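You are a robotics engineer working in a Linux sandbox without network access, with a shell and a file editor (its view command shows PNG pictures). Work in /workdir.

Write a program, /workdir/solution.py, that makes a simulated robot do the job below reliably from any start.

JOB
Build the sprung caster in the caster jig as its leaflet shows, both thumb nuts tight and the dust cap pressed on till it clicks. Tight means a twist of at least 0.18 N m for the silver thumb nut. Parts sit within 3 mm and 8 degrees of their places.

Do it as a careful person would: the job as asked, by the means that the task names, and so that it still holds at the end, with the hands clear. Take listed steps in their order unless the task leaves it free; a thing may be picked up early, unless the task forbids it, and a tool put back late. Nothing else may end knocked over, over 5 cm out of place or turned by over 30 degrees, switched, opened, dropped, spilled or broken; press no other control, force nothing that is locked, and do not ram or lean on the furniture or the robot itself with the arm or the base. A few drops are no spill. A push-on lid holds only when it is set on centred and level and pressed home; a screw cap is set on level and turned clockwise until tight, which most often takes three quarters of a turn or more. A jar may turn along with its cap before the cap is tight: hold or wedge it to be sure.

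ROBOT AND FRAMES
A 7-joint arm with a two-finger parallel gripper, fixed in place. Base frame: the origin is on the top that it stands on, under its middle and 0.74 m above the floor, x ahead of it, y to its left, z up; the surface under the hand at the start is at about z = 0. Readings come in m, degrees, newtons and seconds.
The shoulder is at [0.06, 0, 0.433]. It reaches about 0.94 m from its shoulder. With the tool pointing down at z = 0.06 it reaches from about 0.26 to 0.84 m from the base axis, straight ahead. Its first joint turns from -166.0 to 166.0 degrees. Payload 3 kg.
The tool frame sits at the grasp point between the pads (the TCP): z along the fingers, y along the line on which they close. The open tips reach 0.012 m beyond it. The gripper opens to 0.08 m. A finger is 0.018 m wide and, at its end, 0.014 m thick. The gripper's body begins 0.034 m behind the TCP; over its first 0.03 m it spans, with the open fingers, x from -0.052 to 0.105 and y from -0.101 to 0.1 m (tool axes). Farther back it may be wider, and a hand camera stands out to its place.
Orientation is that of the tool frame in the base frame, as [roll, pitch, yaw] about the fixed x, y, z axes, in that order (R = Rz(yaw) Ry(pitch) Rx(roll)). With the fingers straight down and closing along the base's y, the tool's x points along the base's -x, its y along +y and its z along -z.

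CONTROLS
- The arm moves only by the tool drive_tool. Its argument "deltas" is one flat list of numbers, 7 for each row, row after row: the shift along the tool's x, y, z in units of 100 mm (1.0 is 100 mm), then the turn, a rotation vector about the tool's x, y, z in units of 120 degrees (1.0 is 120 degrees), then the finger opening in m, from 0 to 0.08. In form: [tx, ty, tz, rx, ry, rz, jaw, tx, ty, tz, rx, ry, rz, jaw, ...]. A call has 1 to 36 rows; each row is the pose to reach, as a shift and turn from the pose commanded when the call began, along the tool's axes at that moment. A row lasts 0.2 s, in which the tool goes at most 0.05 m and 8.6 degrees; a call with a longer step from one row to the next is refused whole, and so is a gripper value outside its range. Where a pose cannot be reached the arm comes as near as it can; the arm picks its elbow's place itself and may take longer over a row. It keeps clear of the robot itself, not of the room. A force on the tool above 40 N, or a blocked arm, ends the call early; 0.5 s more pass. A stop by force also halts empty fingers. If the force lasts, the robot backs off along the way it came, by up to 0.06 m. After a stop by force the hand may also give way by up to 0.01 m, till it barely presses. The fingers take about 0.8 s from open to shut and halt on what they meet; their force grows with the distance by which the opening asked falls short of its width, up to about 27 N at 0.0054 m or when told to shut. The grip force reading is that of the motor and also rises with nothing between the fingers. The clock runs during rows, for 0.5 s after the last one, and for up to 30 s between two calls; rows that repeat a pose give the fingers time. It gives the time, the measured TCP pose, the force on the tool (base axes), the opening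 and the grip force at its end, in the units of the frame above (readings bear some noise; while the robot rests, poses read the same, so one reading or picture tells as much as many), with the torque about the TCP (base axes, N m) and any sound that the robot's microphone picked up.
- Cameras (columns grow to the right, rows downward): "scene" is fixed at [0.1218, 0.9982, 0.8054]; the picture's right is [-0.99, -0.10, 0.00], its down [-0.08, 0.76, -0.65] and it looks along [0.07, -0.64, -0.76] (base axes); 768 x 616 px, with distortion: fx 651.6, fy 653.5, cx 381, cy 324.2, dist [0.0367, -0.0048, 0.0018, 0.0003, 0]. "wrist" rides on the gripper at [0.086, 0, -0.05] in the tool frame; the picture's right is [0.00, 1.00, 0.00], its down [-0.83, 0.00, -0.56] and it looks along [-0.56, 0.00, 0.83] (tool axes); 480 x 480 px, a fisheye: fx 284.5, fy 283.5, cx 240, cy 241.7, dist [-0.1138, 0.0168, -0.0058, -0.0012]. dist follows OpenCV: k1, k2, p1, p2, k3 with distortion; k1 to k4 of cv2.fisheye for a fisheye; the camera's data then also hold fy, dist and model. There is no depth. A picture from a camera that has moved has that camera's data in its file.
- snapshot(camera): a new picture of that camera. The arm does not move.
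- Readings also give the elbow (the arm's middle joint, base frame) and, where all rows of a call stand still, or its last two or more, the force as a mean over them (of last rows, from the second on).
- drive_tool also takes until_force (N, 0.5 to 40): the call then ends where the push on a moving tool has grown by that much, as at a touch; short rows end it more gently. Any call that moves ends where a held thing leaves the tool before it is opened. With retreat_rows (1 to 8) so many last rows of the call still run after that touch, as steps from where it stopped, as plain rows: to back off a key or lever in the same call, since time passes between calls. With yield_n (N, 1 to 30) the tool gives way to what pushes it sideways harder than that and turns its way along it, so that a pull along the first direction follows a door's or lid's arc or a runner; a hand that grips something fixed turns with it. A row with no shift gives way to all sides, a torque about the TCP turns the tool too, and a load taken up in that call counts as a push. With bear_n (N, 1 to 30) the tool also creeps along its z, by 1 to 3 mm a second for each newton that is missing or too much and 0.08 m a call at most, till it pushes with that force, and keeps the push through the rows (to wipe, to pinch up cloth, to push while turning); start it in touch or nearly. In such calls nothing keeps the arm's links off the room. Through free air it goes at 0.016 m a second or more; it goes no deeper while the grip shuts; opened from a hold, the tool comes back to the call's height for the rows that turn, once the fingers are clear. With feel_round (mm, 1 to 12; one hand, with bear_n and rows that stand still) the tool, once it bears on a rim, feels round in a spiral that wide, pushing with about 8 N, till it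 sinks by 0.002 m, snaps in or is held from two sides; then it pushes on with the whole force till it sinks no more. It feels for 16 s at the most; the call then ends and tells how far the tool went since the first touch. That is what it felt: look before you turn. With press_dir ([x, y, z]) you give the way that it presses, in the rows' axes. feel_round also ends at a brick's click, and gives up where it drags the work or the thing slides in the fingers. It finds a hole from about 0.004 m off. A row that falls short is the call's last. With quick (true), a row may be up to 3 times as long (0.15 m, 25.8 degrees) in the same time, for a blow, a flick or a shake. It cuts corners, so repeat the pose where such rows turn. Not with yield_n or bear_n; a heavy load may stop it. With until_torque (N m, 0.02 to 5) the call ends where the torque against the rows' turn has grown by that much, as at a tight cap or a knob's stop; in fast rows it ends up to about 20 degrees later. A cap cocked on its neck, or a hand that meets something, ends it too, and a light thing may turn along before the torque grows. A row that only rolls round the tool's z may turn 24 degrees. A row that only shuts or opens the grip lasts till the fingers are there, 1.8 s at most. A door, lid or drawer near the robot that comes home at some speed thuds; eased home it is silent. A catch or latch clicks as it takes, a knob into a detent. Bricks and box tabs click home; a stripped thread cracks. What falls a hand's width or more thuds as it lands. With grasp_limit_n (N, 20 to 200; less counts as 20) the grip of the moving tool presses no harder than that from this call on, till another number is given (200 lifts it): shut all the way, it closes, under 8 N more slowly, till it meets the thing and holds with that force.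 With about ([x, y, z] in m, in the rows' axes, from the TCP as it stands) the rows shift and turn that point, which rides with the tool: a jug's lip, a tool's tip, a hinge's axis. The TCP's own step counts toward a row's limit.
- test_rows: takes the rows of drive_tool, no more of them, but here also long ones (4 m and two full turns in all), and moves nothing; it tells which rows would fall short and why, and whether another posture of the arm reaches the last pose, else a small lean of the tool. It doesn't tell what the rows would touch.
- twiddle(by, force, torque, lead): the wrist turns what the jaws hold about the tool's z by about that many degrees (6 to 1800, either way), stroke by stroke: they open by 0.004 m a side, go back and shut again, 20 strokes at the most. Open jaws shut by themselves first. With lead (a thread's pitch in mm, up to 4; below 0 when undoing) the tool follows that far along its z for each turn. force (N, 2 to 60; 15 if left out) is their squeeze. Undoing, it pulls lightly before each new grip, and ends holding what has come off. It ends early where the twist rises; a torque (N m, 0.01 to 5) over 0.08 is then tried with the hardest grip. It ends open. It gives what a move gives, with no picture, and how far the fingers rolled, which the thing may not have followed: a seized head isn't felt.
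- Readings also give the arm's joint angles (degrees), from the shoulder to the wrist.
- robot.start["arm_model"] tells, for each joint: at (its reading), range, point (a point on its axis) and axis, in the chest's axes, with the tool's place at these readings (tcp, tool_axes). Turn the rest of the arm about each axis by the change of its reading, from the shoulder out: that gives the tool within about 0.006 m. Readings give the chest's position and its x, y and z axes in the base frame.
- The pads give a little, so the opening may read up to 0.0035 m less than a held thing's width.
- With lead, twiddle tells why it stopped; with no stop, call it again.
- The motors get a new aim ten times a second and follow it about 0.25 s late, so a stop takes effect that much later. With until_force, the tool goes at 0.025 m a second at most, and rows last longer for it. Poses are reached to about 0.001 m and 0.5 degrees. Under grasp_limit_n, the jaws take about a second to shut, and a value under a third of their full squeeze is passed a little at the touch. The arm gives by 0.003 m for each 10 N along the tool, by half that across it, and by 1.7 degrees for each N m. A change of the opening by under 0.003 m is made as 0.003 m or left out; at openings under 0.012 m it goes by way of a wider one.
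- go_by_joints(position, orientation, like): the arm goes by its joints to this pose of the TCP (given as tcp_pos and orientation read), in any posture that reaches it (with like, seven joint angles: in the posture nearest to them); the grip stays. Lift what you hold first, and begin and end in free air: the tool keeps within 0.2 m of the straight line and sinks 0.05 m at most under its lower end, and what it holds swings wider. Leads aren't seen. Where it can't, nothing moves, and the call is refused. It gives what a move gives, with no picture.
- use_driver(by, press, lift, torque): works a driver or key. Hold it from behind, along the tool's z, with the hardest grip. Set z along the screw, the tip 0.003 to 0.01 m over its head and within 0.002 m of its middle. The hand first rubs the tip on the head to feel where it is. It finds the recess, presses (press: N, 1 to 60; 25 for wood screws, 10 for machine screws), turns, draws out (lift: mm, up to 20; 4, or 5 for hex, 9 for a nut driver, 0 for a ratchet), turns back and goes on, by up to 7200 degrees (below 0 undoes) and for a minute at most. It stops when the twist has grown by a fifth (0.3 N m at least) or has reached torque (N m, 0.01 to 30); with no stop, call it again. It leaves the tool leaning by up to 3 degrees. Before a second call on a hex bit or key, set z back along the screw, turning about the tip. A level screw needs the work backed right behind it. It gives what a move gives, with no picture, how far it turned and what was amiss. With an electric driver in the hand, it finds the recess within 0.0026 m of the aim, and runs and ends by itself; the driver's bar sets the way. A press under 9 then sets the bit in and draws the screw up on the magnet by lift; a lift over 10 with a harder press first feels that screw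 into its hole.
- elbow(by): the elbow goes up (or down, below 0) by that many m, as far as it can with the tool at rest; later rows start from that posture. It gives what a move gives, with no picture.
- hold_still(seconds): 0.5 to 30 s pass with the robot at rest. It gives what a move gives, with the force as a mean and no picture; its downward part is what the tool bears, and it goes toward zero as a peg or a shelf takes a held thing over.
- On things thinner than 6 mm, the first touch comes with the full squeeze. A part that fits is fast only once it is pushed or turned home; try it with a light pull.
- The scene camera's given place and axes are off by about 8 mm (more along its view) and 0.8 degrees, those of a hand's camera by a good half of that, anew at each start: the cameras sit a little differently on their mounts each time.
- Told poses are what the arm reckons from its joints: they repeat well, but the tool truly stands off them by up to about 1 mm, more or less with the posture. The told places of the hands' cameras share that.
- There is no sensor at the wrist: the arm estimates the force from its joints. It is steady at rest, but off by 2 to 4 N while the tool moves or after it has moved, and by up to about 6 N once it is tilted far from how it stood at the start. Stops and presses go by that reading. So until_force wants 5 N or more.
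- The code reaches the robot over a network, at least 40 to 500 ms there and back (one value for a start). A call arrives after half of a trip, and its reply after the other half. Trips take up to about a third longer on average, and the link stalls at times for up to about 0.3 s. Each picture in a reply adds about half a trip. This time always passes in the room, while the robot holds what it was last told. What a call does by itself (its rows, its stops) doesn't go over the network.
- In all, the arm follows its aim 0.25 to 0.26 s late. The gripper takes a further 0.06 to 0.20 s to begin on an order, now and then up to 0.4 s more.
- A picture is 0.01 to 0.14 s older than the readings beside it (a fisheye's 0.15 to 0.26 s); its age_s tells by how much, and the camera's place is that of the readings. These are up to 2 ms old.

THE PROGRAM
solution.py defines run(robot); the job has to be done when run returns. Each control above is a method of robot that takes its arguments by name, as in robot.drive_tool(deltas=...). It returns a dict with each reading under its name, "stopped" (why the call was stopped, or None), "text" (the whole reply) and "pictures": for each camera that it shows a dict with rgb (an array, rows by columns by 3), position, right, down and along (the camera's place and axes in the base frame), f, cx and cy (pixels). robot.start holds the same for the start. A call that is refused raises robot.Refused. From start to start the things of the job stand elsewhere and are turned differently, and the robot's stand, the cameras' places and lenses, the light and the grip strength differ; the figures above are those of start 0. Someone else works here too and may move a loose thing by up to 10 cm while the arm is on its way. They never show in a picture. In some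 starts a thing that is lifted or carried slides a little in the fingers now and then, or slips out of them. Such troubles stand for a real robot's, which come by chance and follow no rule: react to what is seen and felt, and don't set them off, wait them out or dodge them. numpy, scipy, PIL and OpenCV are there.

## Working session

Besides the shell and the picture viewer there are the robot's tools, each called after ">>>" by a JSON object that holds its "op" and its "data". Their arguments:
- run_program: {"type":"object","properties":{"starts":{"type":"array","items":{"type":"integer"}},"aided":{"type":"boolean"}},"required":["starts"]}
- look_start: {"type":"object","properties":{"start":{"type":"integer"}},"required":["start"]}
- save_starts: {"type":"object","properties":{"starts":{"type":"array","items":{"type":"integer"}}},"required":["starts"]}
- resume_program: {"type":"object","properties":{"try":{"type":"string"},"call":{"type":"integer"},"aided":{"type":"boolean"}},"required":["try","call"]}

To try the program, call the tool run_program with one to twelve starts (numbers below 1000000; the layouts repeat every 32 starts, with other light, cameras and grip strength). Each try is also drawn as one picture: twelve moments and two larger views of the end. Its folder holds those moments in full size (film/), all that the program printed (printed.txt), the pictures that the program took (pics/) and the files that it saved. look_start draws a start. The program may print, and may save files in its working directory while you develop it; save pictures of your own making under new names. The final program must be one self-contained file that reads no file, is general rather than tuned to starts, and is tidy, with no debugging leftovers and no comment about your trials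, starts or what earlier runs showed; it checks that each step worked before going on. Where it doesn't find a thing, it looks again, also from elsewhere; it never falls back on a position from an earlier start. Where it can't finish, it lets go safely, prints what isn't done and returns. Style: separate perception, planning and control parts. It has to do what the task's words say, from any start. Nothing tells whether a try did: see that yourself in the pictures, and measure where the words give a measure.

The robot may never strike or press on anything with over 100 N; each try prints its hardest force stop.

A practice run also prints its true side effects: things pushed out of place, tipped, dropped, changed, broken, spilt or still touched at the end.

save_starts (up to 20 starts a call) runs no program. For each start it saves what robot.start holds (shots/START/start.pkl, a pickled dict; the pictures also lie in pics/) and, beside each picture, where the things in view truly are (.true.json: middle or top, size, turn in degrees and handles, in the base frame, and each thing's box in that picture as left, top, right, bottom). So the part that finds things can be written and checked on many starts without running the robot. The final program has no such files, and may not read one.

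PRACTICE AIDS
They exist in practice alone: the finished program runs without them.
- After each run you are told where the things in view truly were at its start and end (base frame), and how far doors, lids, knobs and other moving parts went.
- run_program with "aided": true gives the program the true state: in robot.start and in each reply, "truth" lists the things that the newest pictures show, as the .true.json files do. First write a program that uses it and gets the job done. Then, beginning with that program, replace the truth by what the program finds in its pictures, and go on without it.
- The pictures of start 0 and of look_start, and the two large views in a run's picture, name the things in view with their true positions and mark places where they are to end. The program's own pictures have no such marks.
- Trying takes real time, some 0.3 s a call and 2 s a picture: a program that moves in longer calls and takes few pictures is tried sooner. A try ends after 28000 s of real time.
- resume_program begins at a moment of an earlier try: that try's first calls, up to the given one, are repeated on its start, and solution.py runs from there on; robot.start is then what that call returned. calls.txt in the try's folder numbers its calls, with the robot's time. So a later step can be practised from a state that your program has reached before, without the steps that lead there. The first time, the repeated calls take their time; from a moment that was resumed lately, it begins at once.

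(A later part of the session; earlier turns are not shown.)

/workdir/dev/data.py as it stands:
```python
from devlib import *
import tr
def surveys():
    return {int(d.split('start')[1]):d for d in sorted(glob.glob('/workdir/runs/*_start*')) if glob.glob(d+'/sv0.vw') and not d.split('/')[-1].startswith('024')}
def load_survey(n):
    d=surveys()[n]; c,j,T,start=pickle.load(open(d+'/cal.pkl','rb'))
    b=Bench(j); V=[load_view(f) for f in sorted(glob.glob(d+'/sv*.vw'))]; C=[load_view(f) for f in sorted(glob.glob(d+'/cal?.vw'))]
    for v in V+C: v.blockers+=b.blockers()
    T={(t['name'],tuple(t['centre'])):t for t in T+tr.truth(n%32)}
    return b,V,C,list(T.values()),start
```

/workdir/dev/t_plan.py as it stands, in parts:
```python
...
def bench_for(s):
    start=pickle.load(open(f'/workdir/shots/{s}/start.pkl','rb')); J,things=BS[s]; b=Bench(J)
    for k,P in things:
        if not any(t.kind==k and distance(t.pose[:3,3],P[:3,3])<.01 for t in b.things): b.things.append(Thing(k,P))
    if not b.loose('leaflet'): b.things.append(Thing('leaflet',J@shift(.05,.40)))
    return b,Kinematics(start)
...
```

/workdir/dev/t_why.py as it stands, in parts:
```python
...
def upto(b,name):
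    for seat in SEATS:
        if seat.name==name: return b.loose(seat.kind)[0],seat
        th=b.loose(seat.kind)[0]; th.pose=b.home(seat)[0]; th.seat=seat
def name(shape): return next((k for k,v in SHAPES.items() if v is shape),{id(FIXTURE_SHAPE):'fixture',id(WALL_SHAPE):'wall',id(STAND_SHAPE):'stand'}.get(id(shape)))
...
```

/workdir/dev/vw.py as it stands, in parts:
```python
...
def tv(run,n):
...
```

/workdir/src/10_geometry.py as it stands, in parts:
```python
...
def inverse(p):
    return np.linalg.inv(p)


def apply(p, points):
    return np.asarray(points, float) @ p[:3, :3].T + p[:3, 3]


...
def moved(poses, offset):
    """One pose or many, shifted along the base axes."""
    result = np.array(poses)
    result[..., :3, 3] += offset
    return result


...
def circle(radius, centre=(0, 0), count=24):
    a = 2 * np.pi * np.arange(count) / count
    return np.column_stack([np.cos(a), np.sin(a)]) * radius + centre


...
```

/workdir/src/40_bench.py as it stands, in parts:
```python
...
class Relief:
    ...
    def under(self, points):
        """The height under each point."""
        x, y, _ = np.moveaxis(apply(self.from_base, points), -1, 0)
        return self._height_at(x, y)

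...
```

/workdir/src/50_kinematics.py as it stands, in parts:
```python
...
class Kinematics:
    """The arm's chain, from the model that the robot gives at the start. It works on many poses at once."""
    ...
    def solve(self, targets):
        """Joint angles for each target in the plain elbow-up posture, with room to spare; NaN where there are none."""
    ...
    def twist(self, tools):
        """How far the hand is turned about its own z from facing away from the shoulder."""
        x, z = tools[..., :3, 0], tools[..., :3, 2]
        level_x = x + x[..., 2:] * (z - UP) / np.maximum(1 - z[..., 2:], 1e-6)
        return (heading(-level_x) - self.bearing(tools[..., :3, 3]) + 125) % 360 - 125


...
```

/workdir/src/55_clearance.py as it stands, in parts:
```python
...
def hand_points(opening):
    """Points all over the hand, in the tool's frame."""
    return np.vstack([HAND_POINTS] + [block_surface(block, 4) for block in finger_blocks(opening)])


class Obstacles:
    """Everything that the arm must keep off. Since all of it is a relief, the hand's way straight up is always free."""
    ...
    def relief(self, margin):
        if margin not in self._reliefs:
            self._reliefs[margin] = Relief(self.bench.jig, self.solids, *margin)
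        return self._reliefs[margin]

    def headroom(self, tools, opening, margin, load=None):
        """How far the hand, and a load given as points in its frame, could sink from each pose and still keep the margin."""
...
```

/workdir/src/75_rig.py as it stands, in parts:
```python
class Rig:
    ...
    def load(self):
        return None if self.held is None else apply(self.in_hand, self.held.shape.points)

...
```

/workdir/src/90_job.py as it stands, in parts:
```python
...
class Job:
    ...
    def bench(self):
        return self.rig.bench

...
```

```bash
cd /workdir/dev; cat > t_pl.py <<'EOF'
from vw import *
for run,n in (('041_start197',492),):
    v=tv(run,n); t=[t for t in v.bench.things if t.kind=='plain leg'][0]
    T=inverse(t.pose)@v.tool
    print(run,n,'tool in plate',np.round(T[:3,3]*1000,1),'z',T[:3,2].round(2),'y',T[:3,1].round(2),'x',T[:3,0].round(2),'w',v.meta['width'])
EOF
python t_pl.py; cat t_plan.py; cat t_why.py; cat t_drop.py; cat ed.py; cat plan3.txt | cut -c1-260
```

```text
041_start197 492 tool in plate [31.4  2.3 15.5] z [ 0.18  0.02 -0.98] y [-0.09  1.    0.  ] x [-0.98 -0.09 -0.18] w 0.0602
from data import *
BS=pickle.load(open('/workdir/dev/benches.pkl','rb'))
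def bench_for(s):
    start=pickle.load(open(f'/workdir/shots/{s}/start.pkl','rb')); J,things=BS[s]; b=Bench(J)
    for k,P in things:
        if not any(t.kind==k and distance(t.pose[:3,3],P[:3,3])<.01 for t in b.things): b.things.append(Thing(k,P))
    if not b.loose('leaflet'): b.things.append(Thing('leaflet',J@shift(.05,.40)))
    return b,Kinematics(start)
def sty(g): return g.style if g.style=='rough' else str(g.style[-2:]).replace(' ','')+(f'w{g.width*1000:.0f}' if isinstance(g.style[0],tuple) else str(g.style[0]))
def do_haul(b,H,h):
    b.hauled_from.setdefault(H.board.kind,H.board.pose); M=h.motions[-1]; g,a=H.strayed(M)
    for t in H.cargo: t.pose=M@t.pose
    return f"haul(w{h.grip.width*1000:.0f} {(h.shifts[-1,:2]*1000).round()} n{len(h.shifts)-1} off{g*1000:.0f}/{a:.0f})"
def do_park(b,th,p):
    T=p.goals[0][0]; th.pose=T@turn_onto(settled(th.kind,T[2,:3]),T[2,:3]); th.pose=set_on_floor(b,th.shape,pose(axes=th.pose[:3,:3]),th.middle)
    if p.grip.style=='rough':
        W=p.where@p.grip.tool; R=RoughGrips(None,None,Thing(th.kind,p.where)); pu,sk=R._purchase(W[None])
        return f'rough(lean{angle_between(W[:3,2],-UP):.0f} purchase{pu[0]*1000:.1f} skew{sk[0]:.0f})'
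    return f'park({sty(p.grip)},t{angle_between(T[:3,2],UP):.0f})'
if __name__=='__main__':
  for s in [int(a) for a in sys.argv[1:]] or range(32):
    b,kin=bench_for(s); out=[]; t0=time.time()
    for seat in SEATS[1:]:
        for th in b.loose(seat.kind):
            if distance(th.middle,b.jig[:3,3])<.2 and not GripPlanner(kin,b.foreseen(seat),th,seat).picks:
                p=next(GripPlanner(kin,b,th,seat).by_parking(),None)
                if p: out.append(f'early {th.kind} '+do_park(b,th,p))
    for seat in SEATS:
        th=b.loose(seat.kind)[0]; note=''
        for k in range(5):
            P=GripPlanner(kin,b,th,seat); d=next(P.direct(),None)
            if d:
                g=d.grip; c=next(c for c,w,gg in P.picks if gg is g and w is d.where)
                if note or c>3.2 or angle_between((d.where@g.tool)[:3,2],-UP)>25: out.append(f'{seat.name}:{note}{sty(g)} c{c:.1f}')
                break
            p=next(P.by_parking(),None)
            if p is None:
                t1=time.time(); H=[HaulPlanner(kin,b,B) for B in b.boards() if th in b.riders(B)]; hs=H and H[0].uncovering(th)
                if hs: note+=do_haul(b,H[0],hs[0])+f'{time.time()-t1:.0f}s '; continue
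                p=next(P.by_rough_grip(),None); note+=f'{time.time()-t1:.0f}s'
            if p is None: out.append(f'{seat.name}:{note}**NONE{len(P.picks)}** at {th.middle.round(3)}'); break
            note+=do_park(b,th,p)
        else: out.append(f'{seat.name}:{note}**LOOP**')
        th.pose=b.home(seat)[0]; th.seat=seat
    for B in b.boards():
        H=HaulPlanner(kin,b,B)
        if H.strayed(np.eye(4))[0]>.035: t1=time.time(); hs=H.returning(); out.append('back '+(do_haul(b,H,hs[0]) if hs else '**NONE**')+f'{time.time()-t1:.0f}s')
    print(s,'; '.join(out),f'{time.time()-t0:.0f}s',flush=True)
from t_plan import *
def upto(b,name):
    for seat in SEATS:
        if seat.name==name: return b.loose(seat.kind)[0],seat
        th=b.loose(seat.kind)[0]; th.pose=b.home(seat)[0]; th.seat=seat
def name(shape): return next((k for k,v in SHAPES.items() if v is shape),{id(FIXTURE_SHAPE):'fixture',id(WALL_SHAPE):'wall',id(STAND_SHAPE):'stand'}.get(id(shape)))
def culprit(b,tool,opening):
    R=Relief(b.jig,b.solids(),*TIGHT); q=hand_points(round(opening,3)); P=apply(tool,q); k=(P[:,2]-R.under(P)).argmin(); best=(0,'floor')
    for s in b.solids():
        h=Relief(b.jig,[s],*TIGHT).under(P[k])
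        if h>best[0]+1e-4 and h>.0016: best=(h,name(s[0]))
    return best[1],(q[k]*1000).round().astype(int).tolist(),(P[k]*1000).round().astype(int).tolist()
if __name__=='__main__':
  for a in sys.argv[1:]:
    s,nm=a.split(':'); b,kin=bench_for(int(s)); th,seat=upto(b,next(x.name for x in SEATS if x.name.startswith(nm)))
    O=Obstacles(b); opts=[(w,g) for w in alike_poses(th.kind,th.pose) for g in grips(th.kind)]
    T=np.array([w@g.tool for w,g in opts]); ok=np.isfinite(awkwardness(kin,T)); opts=[o for o,k in zip(opts,ok) if k]; T=T[ok]
    room=O.headroom(T,[g.wide for _,g in opts],TIGHT); ik=np.isfinite(kin.solve(T)[:,0]); ik2=np.isfinite(kin.solve(moved(T,way_in(T)*HOVER))[:,0]); st=np.isfinite(O.strain(kin,T))
    print(f'{a}: at {th.middle.round(3)} jig{apply(inverse(b.jig),th.middle)[:2].round(3)} r{distance(th.middle[:2],kin.shoulder[:2]):.3f} n{len(T)} free{(room>-1e-4).sum()} ik{ik.sum()} both{(ik&(room>-1e-4)).sum()} +hover{(ik&ik2&(room>-1e-4)).sum()} +arm{(st&(room>-1e-4)).sum()}')
    seen=set()
    for k in sorted(np.flatnonzero(ik&ik2),key=lambda k:-room[k]):
        c=culprit(b,T[k],opts[k][1].wide)
        if c[0] in seen: continue
        seen.add(c[0]); print(f'    {sty(opts[k][1])} twist{kin.twist(T[k]):.0f} room{room[k]*1000:.1f} {c}')
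        if len(seen)>1 or room[k]<-.01: break
"""offline: can the planner recover a part dropped in any attitude?"""
from t_plan import *
from t_why import upto
from collections import Counter
def st(g): return g.style if g.style=='rough' else str(g.style).replace(' ','')
def park(b,th,p):
    T=p.goals[0][0]; th.pose=T@turn_onto(settled(th.kind,T[2,:3]),T[2,:3]); th.pose=set_on_floor(b,th.shape,pose(axes=th.pose[:3,:3]),th.middle)
    return f'park({st(p.grip)},t{angle_between(T[:3,2],UP):.0f}>{angle_between(th.pose[:3,2],UP):.0f})'
def attempt(b,kin,th,seat):
    note=''
    for k in range(6):
        P=GripPlanner(kin,b,th,seat); d=next(P.direct(),None)
        if d: return True,note+st(d.grip)
        p=next(P.by_parking(),None) or next(P.by_rough_grip(),None)
        if p is None: return False,note+f'NONE{len(P.picks)}'
        note+=park(b,th,p)+' '
    return False,note+'LOOP'
if __name__=='__main__':
  rng=np.random.default_rng(1); N=int(sys.argv[1])
  for name in sys.argv[2:]:
    seat=next(x for x in SEATS if x.name.startswith(name)); kind=seat.kind
    ups=resting_ups(kind) if kind not in ROUND else [settled(kind,unit(u)) for u in ([.01,0,1],[.01,0,-1],[1,0,0])]
    for up in ups:
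        res=[]
        for k in range(N):
            s=int(rng.integers(32)); b,kin=bench_for(s); th,seat=upto(b,seat.name)
            while True:
                place=th.middle+(b.jig[:3,3]-th.middle)*rng.uniform()+rng.normal(0,.04,3)
                P=set_on_floor(b,th.shape,turn('z',rng.uniform(0,360))@turn_onto(up,UP),place); pts=apply(P,th.shape.points)
                if (Obstacles(b,(th,)).relief(BARE).under(pts)<pts[:,2]+.0005).all(): break
            th.pose=P; ok,note=attempt(b,kin,th,seat); res.append(ok)
            if k<1 or not ok: print('   ',s,th.middle.round(2),note[:230],flush=True)
        print(name,np.round(up,2),sum(res),'of',N,flush=True)
import glob
def ed(prefix,*pairs):
    p=glob.glob(f'/workdir/src/{prefix}*')[0] if prefix[0].isdigit() else prefix; s=open(p).read()
    for a,b in zip(pairs[::2],pairs[1::2]):
        assert s.count(a)==1,(s.count(a),a[:80]); s=s.replace(a,b)
    open(p,'w').write(s)
def cut(prefix,first,last,new):
    """replace from the start of `first` up to (not including) `last`; last=None: to the end"""
    p=glob.glob(f'/workdir/src/{prefix}*')[0]; s=open(p).read(); assert s.count(first)==1,first
    i=s.index(first); j=len(s) if last is None else s.index(last,i+1); open(p,'w').write(s[:i]+new+s[j:])
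0 studded leg:(0,0)w34 c3.6; plain leg:(-10,6)w49 c4.6; axle nut:park((0,11)-6,t0)(0,5)across c0.6; dust cap:(100,3)across c3.8 10s
1 wheel:(-30,5)across c3.4; plain leg:(0,10.6)w52 c4.6; axle nut:park((0,11)-6,t0)(0,5)across c0.6; pivot nut:3srough(lean41 purchase6.5 skew6)(0,9)across c4.6 15s
2 axle nut:park((-20,11)-6,t0)(0,5)across c0.6 10s
3 axle nut:5srough(lean41 purchase4.5 skew2)(0,5)across c0.6; pivot nut:park((70,11)6,t20)(0,5)across c0.6 15s
4 plain leg:(0,10.6)w45 c3.7; pivot nut:park((-170,11)6,t180)park((-140,11)6,t110)park((80,5)across,t30)(0,5)across c0.6 8s
5 crown:park((-10,5)w30,t0)(0,5)w30 c0.6; axle nut:park((20,11)-6,t0)(0,5)across c0.6; pivot nut:park((10,11)-6,t0)(0,5)across c0.6; dust cap:park((-110,3)across,t90)(-90,3)across c0.7 9s
6 studded leg:(0,0)w8 c4.7 5s
7 studded leg:(-10,8)w72 c3.8 10s
8 studded leg:(20,0)w8 c6.2; crown:park((-20,5)w30,t0)(0,5)w30 c0.7; plain leg:(-30,8)w49 c3.0; dust cap:7srough(lean24 purchase9.5 skew0)(-90,3)across c0.7 14s
9 pivot nut:3srough(lean6 purchase7.5 skew1)(0,5)across c0.6; barrel:park((90,3)endways,t90)(80,3)across c1.8; dust cap:park((-90,6)endways,t90)(90,3)across c1.1 10s
10 pivot nut:park((-10,5)across,t0)(0,5)across c0.6 10s
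11 studded leg:(0,0)w8 c4.8; plain leg:haul(w12 [44. 56.] n6 off45/15)2s (-10,6)w49 c4.0; back haul(w12 [-47. -60.] n6 off2/1)2s 10s
12 plain leg:(0,10.6)w45 c3.7; dust cap:park((-110,3)across,t90)(-90,3)across c0.6 8s
13 pivot nut:park((10,5)across,t0)(0,5)across c0.6 7s
14 studded leg:(0,0)w8 c4.9 6s
15 pivot nut:park((-10,5)across,t0)(0,5)across c0.6 7s
16 early nut park((0,11)6,t0); plain leg:(40,8)w49 c6.0 5s
17 studded leg:(-10,0)w34 c4.6; crown:park((0,3)w58,t0)(0,5)w30 c1.0; plain leg:haul(w12 [69. 77.] n7 off69/22)4s (0,10.6)w45 c4.3; axle nut:4srough(lean38 purchase5.0 skew3)(0,5)across c0.6; back haul(w12 [-69. -70.] n7 off4/2)1s 16s
18 studded leg:(0,0)w34 c5.1; bumper:park((70,9)across,t10)(0,2)across c0.6; plain leg:park((-40,11.5)-8,t10)(0,10.6)w49 c3.2 5s
19 bumper:5srough(lean31 purchase9.0 skew6)(0,2)across c0.6 11s
20 studded leg:(0,0)w8 c6.0; barrel:(80,3)across c3.6; dust cap:park((-90,3)endways,t90)(90,3)across c1.1 6s
21 crown:park((10,3)w58,t0)(0,5)w30 c1.1; plain leg:haul(w12 [-97. -89.] n9 off122/14)1s (0,10.6)w55 c5.2; barrel:haul(w8 [-29.  -6.] n2 off145/14)2s park((90,3)endways,t90)(80,3)across c1.8; dust cap:park((-100,3)across,t90)(-90,3)across c0.6; back haul(w12 [
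22 dust cap:haul(w8 [-59.   6.] n4 off59/0)7s (100,3)across c1.8; back haul(w8 [60.  0.] n4 off6/0)1s 13s
23 studded leg:(0,0)w72 c4.1; upper bearing:park((-20,11.5)across,t0)(0,10)across c0.9; plain leg:haul(w12 [103. -49.] n8 off97/18)3s (0,6)w49 c3.2; back haul(w12 [-99.  52.] n8 off3/2)2s 10s
24 plain leg:haul(w12 [122.  51.] n10 off76/30)1s (40,8)w49 c7.2; axle nut:park((0,11)6,t0)(0,5)across c0.6; pivot nut:park((90,5)across,t50)park((40,5)across,t0)(0,5)across c0.6; back haul(w12 [-118.  -49.] n9 off4/0)2s 12s
25 studded leg:(0,0)w8 c5.6; axle nut:park((-10,5)across,t0)(0,5)across c0.6 6s
26 crown:park((-10,5)w30,t0)(0,5)w30 c0.6; bumper:park((70,6)across,t10)(0,2)across c0.6; axle nut:park((40,9)across,t0)(0,5)across c0.6; dust cap:haul(w8 [-46.  38.] n4 off59/0)18s (100,3)across c1.9; back haul(w8 [ 46. -38.] n4 off0/0)1s 28s
27 crown:park((0,0)w30,t0)(0,5)w30 c0.6; plain leg:haul(w12 [108.  86.] n10 off89/30)3s (0,10.6)w49 c3.2; back haul(w12 [-102.  -74.] n9 off10/2)2s 12s
28 studded leg:(-30,0)w8 c9.1 6s
29 studded leg:(0,0)w8 c5.1; axle nut:park((-20,11)-6,t0)(0,5)across c0.6; pivot nut:park((-10,5)across,t0)(0,5)across c0.6 7s
30 crown:park((10,3)w58,t0)(0,5)w30 c1.1; plain leg:0s**NONE0** at [0.17  0.206 0.021]; axle nut:park((10,5)across,t0)(0,5)across c0.6 6s
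31 axle nut:park((-20,7)across,t0)(0,5)across c0.6; dust cap:park((-90,3)endways,t90)(90,3)across c1.1 7s
```

```bash
cd /workdir/dev; ls; cat > t_map.py <<'EOF'
"""top-view relief of a layout just before a seat: python t_map.py 30:plain"""
from t_plan import *
from t_why import upto
def topmap(b,centre,half=.3,n=700,marks=()):
    g=np.stack(np.meshgrid(np.linspace(half,-half,n),np.linspace(half,-half,n),[0],indexing='ij'),-1)[:,:,0]+[centre[0],centre[1],0]
    h=Obstacles(b).relief(BARE).under(g); im=cv2.applyColorMap((255*np.clip(h/.12,0,1)**.6).astype(np.uint8),cv2.COLORMAP_TURBO)
    px=lambda p:(int((centre[1]+half-p[1])/2/half*n),int((centre[0]+half-p[0])/2/half*n))
    for t in b.things:
        if t.seat is None: cv2.putText(im,t.kind,px(t.middle),0,.4,(255,255,255),1)
    for p in marks: cv2.circle(im,px(p),3,(255,255,255),-1)
    return im
if __name__=='__main__':
    ims=[]
    for a in sys.argv[1:]:
        s,nm=a.split(':'); b,kin=bench_for(int(s)); th,seat=upto(b,next(x.name for x in SEATS if x.name.startswith(nm)))
        ims.append(topmap(b,th.middle))
    cv2.imwrite('v.png',np.hstack(ims))
EOF
python t_map.py 30:plain 23:plain
```

```text
__pycache__
a.py
ba2.py
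ba3.py
ba4.py
ba_jig.py
ba_parts.py
base.py
benches.pkl
build.py
cal3.pkl
data.py
devlib.py
drop1.txt
drop2.txt
e1.py
ed.py
exp1.py
exp2.py
furn.py
furn2.py
guard.sh
harness.py
header.txt
jigs.pkl
jigs.py
lg
lib.py
m0.png
m1.png
m2.png
m3.png
mem.log
mkbench.py
mksets.py
mont.py
nutsets.pkl
p1.txt
p2.txt
plan.txt
plan2.txt
plan3.txt
rect.py
sets.py
show.py
src_v0
src_v1
t_bias.py
t_bias2.py
t_bias3.py
t_bias4.py
t_bias5.py
t_drop.py
t_hand.py
t_hit.py
t_mem.py
t_nut.py
t_nut2.py
t_pl.py
t_pl2.py
t_plan.py
t_present.py
t_rough.py
t_rough2.py
t_sight.py
t_survey.py
t_why.py
topview.py
tr.py
tracing.py
v.png
v2.png
vw.py
```

View /workdir/dev/v.png

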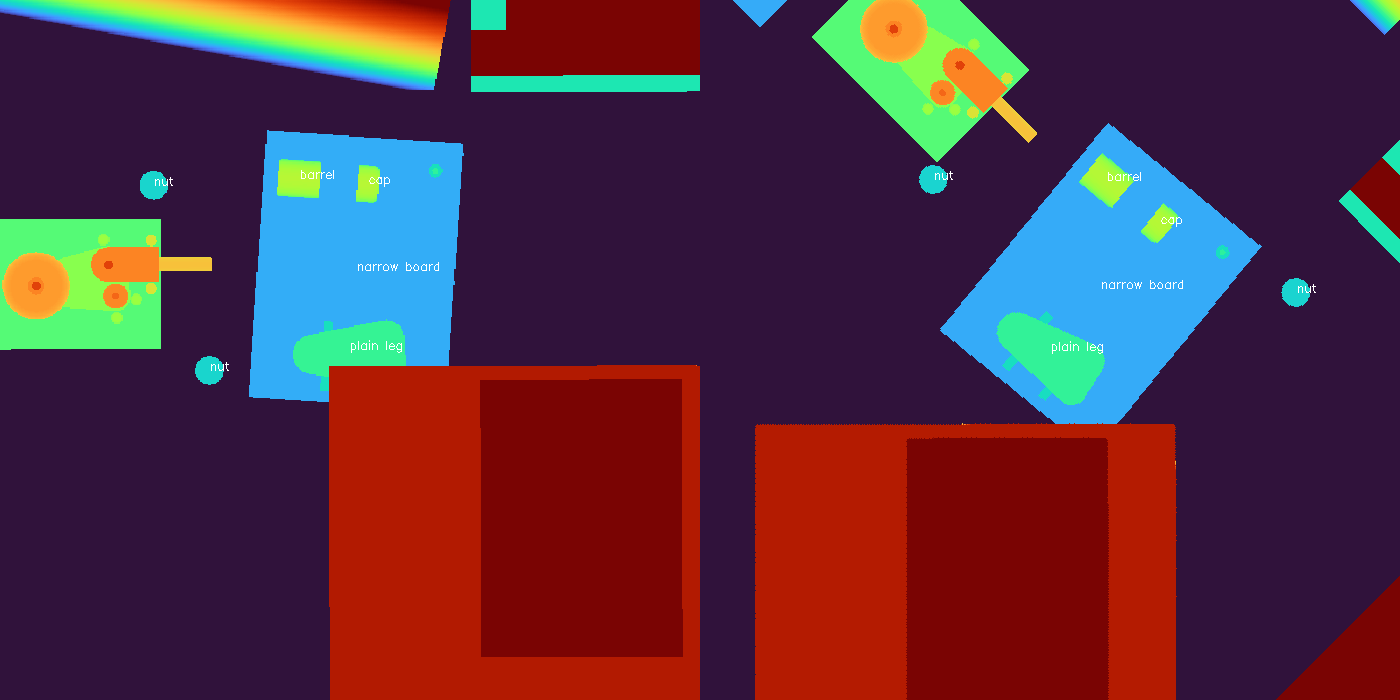

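```bash
cd /workdir/dev; W=220 ./lg 043_start247 '===== pivot nut' 30 | grep -v -e track_board; cat ../src/80_scout.py ../src/44_tracking.py
```

```text
[523 t1061] ===== pivot nut real 2230 cpu 120 peak 363MB now 196
[529 t1074] inspect nut v526,529 d[0. -0.3 0.] r[-0. -0. -60.1] at [268.2 -240.2 7.8] steady True s0.49 TRUE[0.8 0.2 0.2] (15s)
[532 t1080] track nut v526,529,532 True d[-0.1 -0.4 -0.] r[0. 0.1 0.1] s0.50 TRUE[0.9 0.5 0.2] 
[534 t1083] drive stopped in row 6: the arm was blocked; the commanded pose is now the m F[-1.5 -1. 1.1] w37.3 {'until_force': 10}  
[534 t1083] _descend !! the hand was held up: stopped in row 6: the arm was blocked; the commanded pose is now the measured one
[537 t1087] grasp !! the hand was held up: stopped in row 6: the arm was blocked; the commanded pose is now the measured one
[541 t1095] track_assembly v541 d[-0.5 -0. 0.] r[-0. -0. 0.9] T 
[547 t1103] inspect nut v544,547 d[-0. 0.5 0.] r[-0. -0.1 2.7] at [268.1 -240.1 7.8] steady True s0.44 TRUE[0.9 0.1 0.2] (10s)
[550 t1107] track nut v544,547,550 True d[-0.1 -0. 0.3] r[0.1 -0. 1.] s0.44 TRUE[1. 0.1 -0.1] 
[552 t1111] _descend lag [0.1 0.7 0.] aim [0. 0. 0.] F[-0.9 -1. 2.8] 
[553 t1111] track nut v544,547,550,553 True d[0.1 0.1 0.] r[0.3 0. 0.3] s0.47 TRUE[0.9 -0. -0.1] 
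[555 t1114] track_in_hand v555 d[-0.1 -0.7 0.] r[-0.1 0.1 0.] s0.50 TRUE[0.4 -0.8 -0.1] 
[555 t1114] grasp nut True style ('across', 0, 5) w25.1 twist -25 lean 0 (12s)
[560 t1121] _look_at_load v560 d[-0. 1. 0.9] r[0.1 0.1 -0.] s0.72 
[560 t1121] track_assembly v560 d[-0.9 1.8 0.] r[0. 0. 1.] T 
[563 t1127] push pivot nut True gap 0.5 short 0 twist 23 F[0.9 -2.6 6.7] (15s)
[567 t1132] track_assembly v567 d[0.6 0. -0.] r[-0. 0. -0.2] T 
[567 t1132] gap_in_seat pivot nut v567 gap 0.6 d[-0. -0.2 0.6] r[0. 0.1 -0.2] s0.71 TRUE[0.9 -0.6 0.7] 
[567 t1132] ===== barrel real 2328 cpu 129 peak 363MB now 194
[570 t1134] track_assembly v570 d[-0.8 0.3 0.] r[-0.1 0. 1.2] TT 
[573 t1138] track barrel v573 True d[0.4 -0.3 0.] r[-0. 0.1 -0.4] s0.65 TRUE[0.6 0.1 0.4] tilt 90 
[573 t1138] inspect barrel v573 d[0.3 -1.2 0.] r[-0. 0.1 -0.4] at [366.4 -88.1 25.6] tilt 90 steady True s0.64 TRUE[0.6 0.1 0.4] tilt 90 
[576 t1141] track barrel v573,576 True d[-0.4 0.3 0.] r[0.1 -0.1 -0.4] s0.74 TRUE[1. -0.2 0.3] tilt 90 
[578 t1145] _descend lag [-0.4 0.4 0.5] aim [0. 0. 0.] F[-0.3 -1.5 1.1] 
[579 t1145] track barrel v573,576,579 True d[-0.3 0. 0.3] r[0.1 -0.1 -0.5] s0.73 TRUE[1.3 -0.2 0.1] tilt 90 
[581 t1148] track_in_hand v581 d[0.3 0.8 0.] r[-0. 0.1 -0.8] s0.67 TRUE[1.3 -0.8 0.1] tilt 90 
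[581 t1148] grasp barrel True style ('across', 80, 6) w31.1 twist 62 lean 10 (13s)
[586 t1153] _look_at_load v586 d[0. -0.2 -0.1] r[-0. -0.1 -0.] s0.66 
[590 t1165] push barrel True gap -2.6 short 0 twist 45 F[-3.7 -5.8 -1.2] (48s)


# =============================================================================
# Control: looking for things
# =============================================================================

class Scout:
    """Finds things with the cameras and keeps the record of the bench up to date."""

    WHOLE_BENCH = (-0.46, 0.6, BENCH_FRONT, 0.3)
    HOME = 0.0035

    def __init__(self, rig):
        self.rig = rig

    def _spot_jig(self):
        """The jig's pose from the better of the two cameras' pictures, or None."""
        found = []
        for view in (View(self.rig.arm.picture("scene")), self.rig.snap()):
            where, support = find_jig(view, pose(view.at_height(view.centre, 0)), 0.35, 180)
            top = view.at_height(view.project(apply(where, UP * JIG_TOP * MM)), JIG_TOP * MM)
            found.append((support, shift(*top[:2]) @ turn("z", heading(where[:3, 0]))))
        support, where = max(found, key=lambda f: f[0])
        return where if support > 0.4 else None

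    def find_jig(self):
        """Find and measure the jig; if it doesn't show, draw the hand back and look other ways."""
        rig, arm = self.rig, self.rig.arm
        bearing = arm.kinematics.bearing(arm.tool[:3, 3])
        aloft = arm.kinematics.shoulder * [1, 1, 0] + apply(turn("z", bearing), [0.33, 0, 0.38])
        for twist in (None, 0, 70, -70, 130):
            if twist is not None:
                arm.move(pose(arm.aim[:3, 3] * [1, 1, 0] + aloft * UP, arm.aim[:3, :3]))
                arm.move(hand_pose(aloft, bearing + twist), rest=2)
            jig = self._spot_jig()
            if jig is not None:
                rig.bench = Bench(jig)
                if rig.calibrate():
                    return
        raise Setback("the jig can't be found")

    def survey(self):
        bench = self.rig.bench
        views = list(self.rig.sweep(bench.spots(WORK_AREA), 0.33))
        if views:
            take_stock(bench, views)

    def inspect(self, thing):
        """Close pictures that bear the part out, with its pose renewed from them, or None."""
        rig, bench = self.rig, self.rig.bench
        view, board = rig.look(thing.middle), bench.board_under(thing)
        if board is not None:
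            track_board(bench, view, board)
        middle = thing.middle
        views = [bench.focus(view, middle)]
        if thing.steady and track(thing, views, 16):
            return views
        facing = heading(-rig.arm.aim[:3, 0]) + (-80 if rig.arm.kinematics.twist(rig.arm.aim) > 30 else 80)
        views.append(bench.focus(rig.look(middle, facing, 0.15, 35), middle))
        found = [Sighting(bench, views, thing.kind, thing.pose), examine(bench, views, thing.kind, middle)]
        sighting = max(filter(None, found), key=lambda s: s.merit)
        if sighting.merit < 0.45:
            return None
        thing.pose, thing.steady = sighting.pose, sighting.flat
        return views

    def inspect_board(self, board):
        if not track_board(self.rig.bench, self.rig.look(board.middle, range_=0.22), board):
            self.survey()

    def inspect_host(self, seat):
        """Measure the seat from above, and make sure that the caster still lies in the jig."""
        rig, bench = self.rig, self.rig.bench
        for swing in (0, 90, 90):
            view = rig.look(bench.home(seat)[0][:3, 3], heading(-rig.arm.aim[:3, 0]) + swing, 0.15)
            if track_assembly(bench, view, seat):
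                return
        raise Impasse("the caster no longer lies in the jig")

    def search(self, kind):
        """Look for the missing parts of this kind: round the place where one was last seen, then farther afield."""
        bench, doubtful = self.rig.bench, []
        nearby = [(bench.area_round(bench.last_seen[kind], 0.15), 0.22)] if kind in bench.last_seen else []
        for area, range_ in nearby + [(WORK_AREA, 0.25), (self.WHOLE_BENCH, 0.33)]:
            views = list(self.rig.sweep(bench.spots(area), range_))
            for sighting in sightings(bench, views, kind, area) if views else []:
                thing = Thing(kind, sighting.pose, steady=False)
                with suppress(Setback):
                    if bench.is_doubted(thing):
                        doubtful.append(thing)
                    elif self.inspect(thing):
                        bench.things.append(thing)
                if bench.missing(kind) <= 0:
                    return
        bench.things += doubtful[:1]

    def locate(self, kind):
        """A loose part of this kind, freshly seen from close by, and the pictures of it."""
        bench = self.rig.bench
        for thing in bench.loose(kind):
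            if len(thing.failed_grips) > 2:
                bench.doubt(thing)
        for attempt in range(4):
            if bench.missing(kind) > 0:
                self.search(kind)
            if not bench.loose(kind):
                break
            thing = min(bench.loose(kind), key=lambda t: distance(t.middle, bench.jig[:3, 3]))
            views = self.inspect(thing)
            if views:
                return thing, views
            if attempt == 0:
                self.survey()
            else:
                bench.lose(thing, thing.middle)
        raise Setback(f"no {kind} can be found")

    def check(self, thing, seat):
        """Tell whether the part that was just let go is home, and give the pictures that show it."""
        rig, bench = self.rig, self.rig.bench
        middle = apply(bench.home(seat)[0], thing.shape.middle)
        thing.pose, views = bench.home(seat)[0], []
        for attempt in range(3):
            if attempt:
                view = rig.look(middle, heading(-rig.arm.aim[:3, 0]) + 90, 0.15, 35)
            else:
                view = rig.look(middle, range_=0.15) if seat.host == "crown" else rig.snap()
                track_assembly(bench, view.behind(thing.shape, thing.pose), seat)
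            views.append(bench.focus(view, middle))
            gap, where, support = gap_in_seat(bench, views, seat)
            if support > 0.45 and (gap < self.HOME or attempt):
                break
        else:
            bench.lose(thing, middle)
            self.search(thing.kind)
            if support < 0.35 or bench.missing(thing.kind) <= 0:
                raise Setback(f"the {seat.name} doesn't show in its seat")
            bench.things.append(thing)
        thing.pose, thing.steady = where, gap < self.HOME
        return thing.steady, views


# =============================================================================
# Perception: following parts whose pose is roughly known
# =============================================================================

def support_for(shape, view, where):
    """How well one picture bears out the shape in just this pose."""
    return fit(shape, [view], where, (0.5,) * 6, (2,), slack=0.2)[1]


def track(thing, views, reach=0):
    """Refine a loose part's pose, which may be that many pixels out. Tells whether the newest picture allows it to be there."""
    shape, view = thing.shape, views[-1]
    if edges_in_view(shape, view, inverse(view.pose) @ thing.pose)[3].sum() < 12:
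        return not reach
    spread = (5, 5, 0.7, 0.5, 0.5, 4) if thing.steady else (4, 4, 2, 3, 3, 4)
    guesses = [(thing.pose, (3, 2, 2)), (best_shift(shape, view, thing.pose, reach or 6)[1], (5, 4, 3, 2, 2))]
    found = [fit(shape, views, guess, spread, reaches, slack=0.3)[0] for guess, reaches in guesses]
    supports = [support_for(shape, view, where) for where in found]
    if max(supports) < (0.4 if reach else 0.3):
        return False
    thing.pose = found[int(supports[1] > supports[0] + 0.03)]
    return True


def track_together(things, view, spread, reach):
    """Renew the poses of things that move as one and may be that many pixels out. Tells whether the picture bears them out."""
    whole, base = Shape(), things[0].pose
    for thing in things:
        whole.add(thing.shape, inverse(base) @ thing.pose)
    near = fit(whole, [view], base, spread, (4, 3, 2, 2), slack=0.3)
    far = fit(whole, [view], best_shift(whole, view, base, reach)[1], spread, (6, 4, 3, 2, 2), slack=0.3)
    where, support = far if far[1] > near[1] + 0.03 else near
    for thing in things if support > 0.4 else ():
        thing.pose = where @ inverse(base) @ thing.pose
    return support > 0.4


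def track_board(bench, view, board):
    return track_together([board] + bench.riders(board), view, (5, 5, 0, 0, 0, 3), 16)


def track_assembly(bench, view, seat):
    """Renew the pose of what carries this seat, and tell whether it shows. The leg has play in the jig, and the crown on its stud."""
    parts = sorted(bench.fitted(), key=lambda thing: SEATS.index(thing.seat))
    shows = not parts or track_together(parts, view, (2, 2, 0.1, 0.1, 0.1, 2), 8)
    if seat.host == "crown":
        on_crown = [thing for thing in parts if "crown" in (thing.kind, thing.seat.host)]
        view.blockers += [(thing.shape, thing.pose) for thing in parts if thing not in on_crown]
        track_together(on_crown, view, (0.5, 0.5, 0.1, 0.1, 0.1, 2), 2)
    return shows


def track_in_hand(shape, view, in_hand, spread):
    """A held part's pose in the tool's frame, and the support for it."""
    where, support = fit(shape, [view], view.tool @ in_hand, spread, (5, 4, 3, 2, 2), view.tool, 0.3)
    return inverse(view.tool) @ where, support


def slid_in_hand(shape, view, in_hand):
    """The likeliest pose in the tool's frame of a part that may have slid or tipped between the pads, and the support for it."""
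    guesses = [shift(x, 0, z) @ turn("y", tip) @ in_hand
               for x in (0, -0.003, 0.003) for z in (0, 0.003, 0.006, 0.01) for tip in (0, -8, 8)]
    guesses.sort(key=lambda guess: -best_shift(shape, view, view.tool @ guess, 2)[0])
    return max((track_in_hand(shape, view, guess, (1.5, 0.3, 2, 0.3, 5, 0.3)) for guess in guesses[:5]), key=lambda f: f[1])


def gap_in_seat(bench, views, seat):
    """How far a part stands out of this seat, its pose, and the support for that."""
    home, way = bench.home(seat)
    axes, found = frame((0, 0, 0), way), []
    for gap in np.arange(0, seat.lead + 0.003, 0.003):
        where, support = fit(SHAPES[seat.kind], views, pose(way * gap) @ home, (0.4, 0.4, 1.5, 0.3, 0.3, 2), (3, 2, 2), axes, 0.2)
        found.append((support + 0.1 * (gap == 0), where, support))
    _, where, support = max(found, key=lambda f: f[0])
    return float((where - home)[:3, 3] @ way), where, support
```

```bash
cd /workdir/dev; ls ../runs/043_start247 | grep -v pkl; sed -n 530,538p ../runs/043_start247/calls.txt | cut -c1-250; cat > t_x.py <<'EOF'
from vw import *
from t_map import topmap
v=tv('043_start247',532); b=v.bench; T=v.tool; print(T.round(3))
kin=Kinematics(pickle.load(open('/workdir/shots/23/start.pkl','rb')))
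D=moved(T,-UP*.045); j=kin.solve(D)[0]; print(np.degrees(j).round(), kin.twist(T))
O=Obstacles(b); print([O.headroom(moved(T,-UP*h),.037,m) for h in (0,.03,.05) for m in (BARE,TIGHT,ROOMY,WIDE)])
pts=apply(D,hand_points(.037))[::7]
im=topmap(b,T[:3,3],.3,700,pts)
cv2.imwrite('v.png',np.hstack([im,cv2.resize(np.ascontiguousarray(v.rgb[:,:,::-1]),(700,700))]))
EOF
python t_x.py
```

```text
calls.txt
film
film.png
log.txt
pics
printed.txt
solution.py
530 1076.9 s test_rows
531 1079.6 s drive_tool
532 1079.8 s snapshot
533 1081.6 s drive_tool
534 1083.4 s drive_tool
535 1084.7 s drive_tool
536 1086.0 s drive_tool
537 1087.3 s drive_tool
538 1090.5 s go_by_joints
[[-0.866  0.5    0.004  0.268]
 [ 0.5    0.866  0.004 -0.24 ]
 [-0.002  0.005 -1.     0.066]
 [ 0.     0.     0.     1.   ]]
[-50.  41.   1. 157.   0. -18. -20.] 19.094049295308622
[array([0.0538]), array([0.0523]), array([0.0365]), array([0.023]), array([0.0238]), array([0.0223]), array([0.0065]), array([-0.007]), array([0.0038]), array([0.0023]), array([-0.0135]), array([-0.027])]
```

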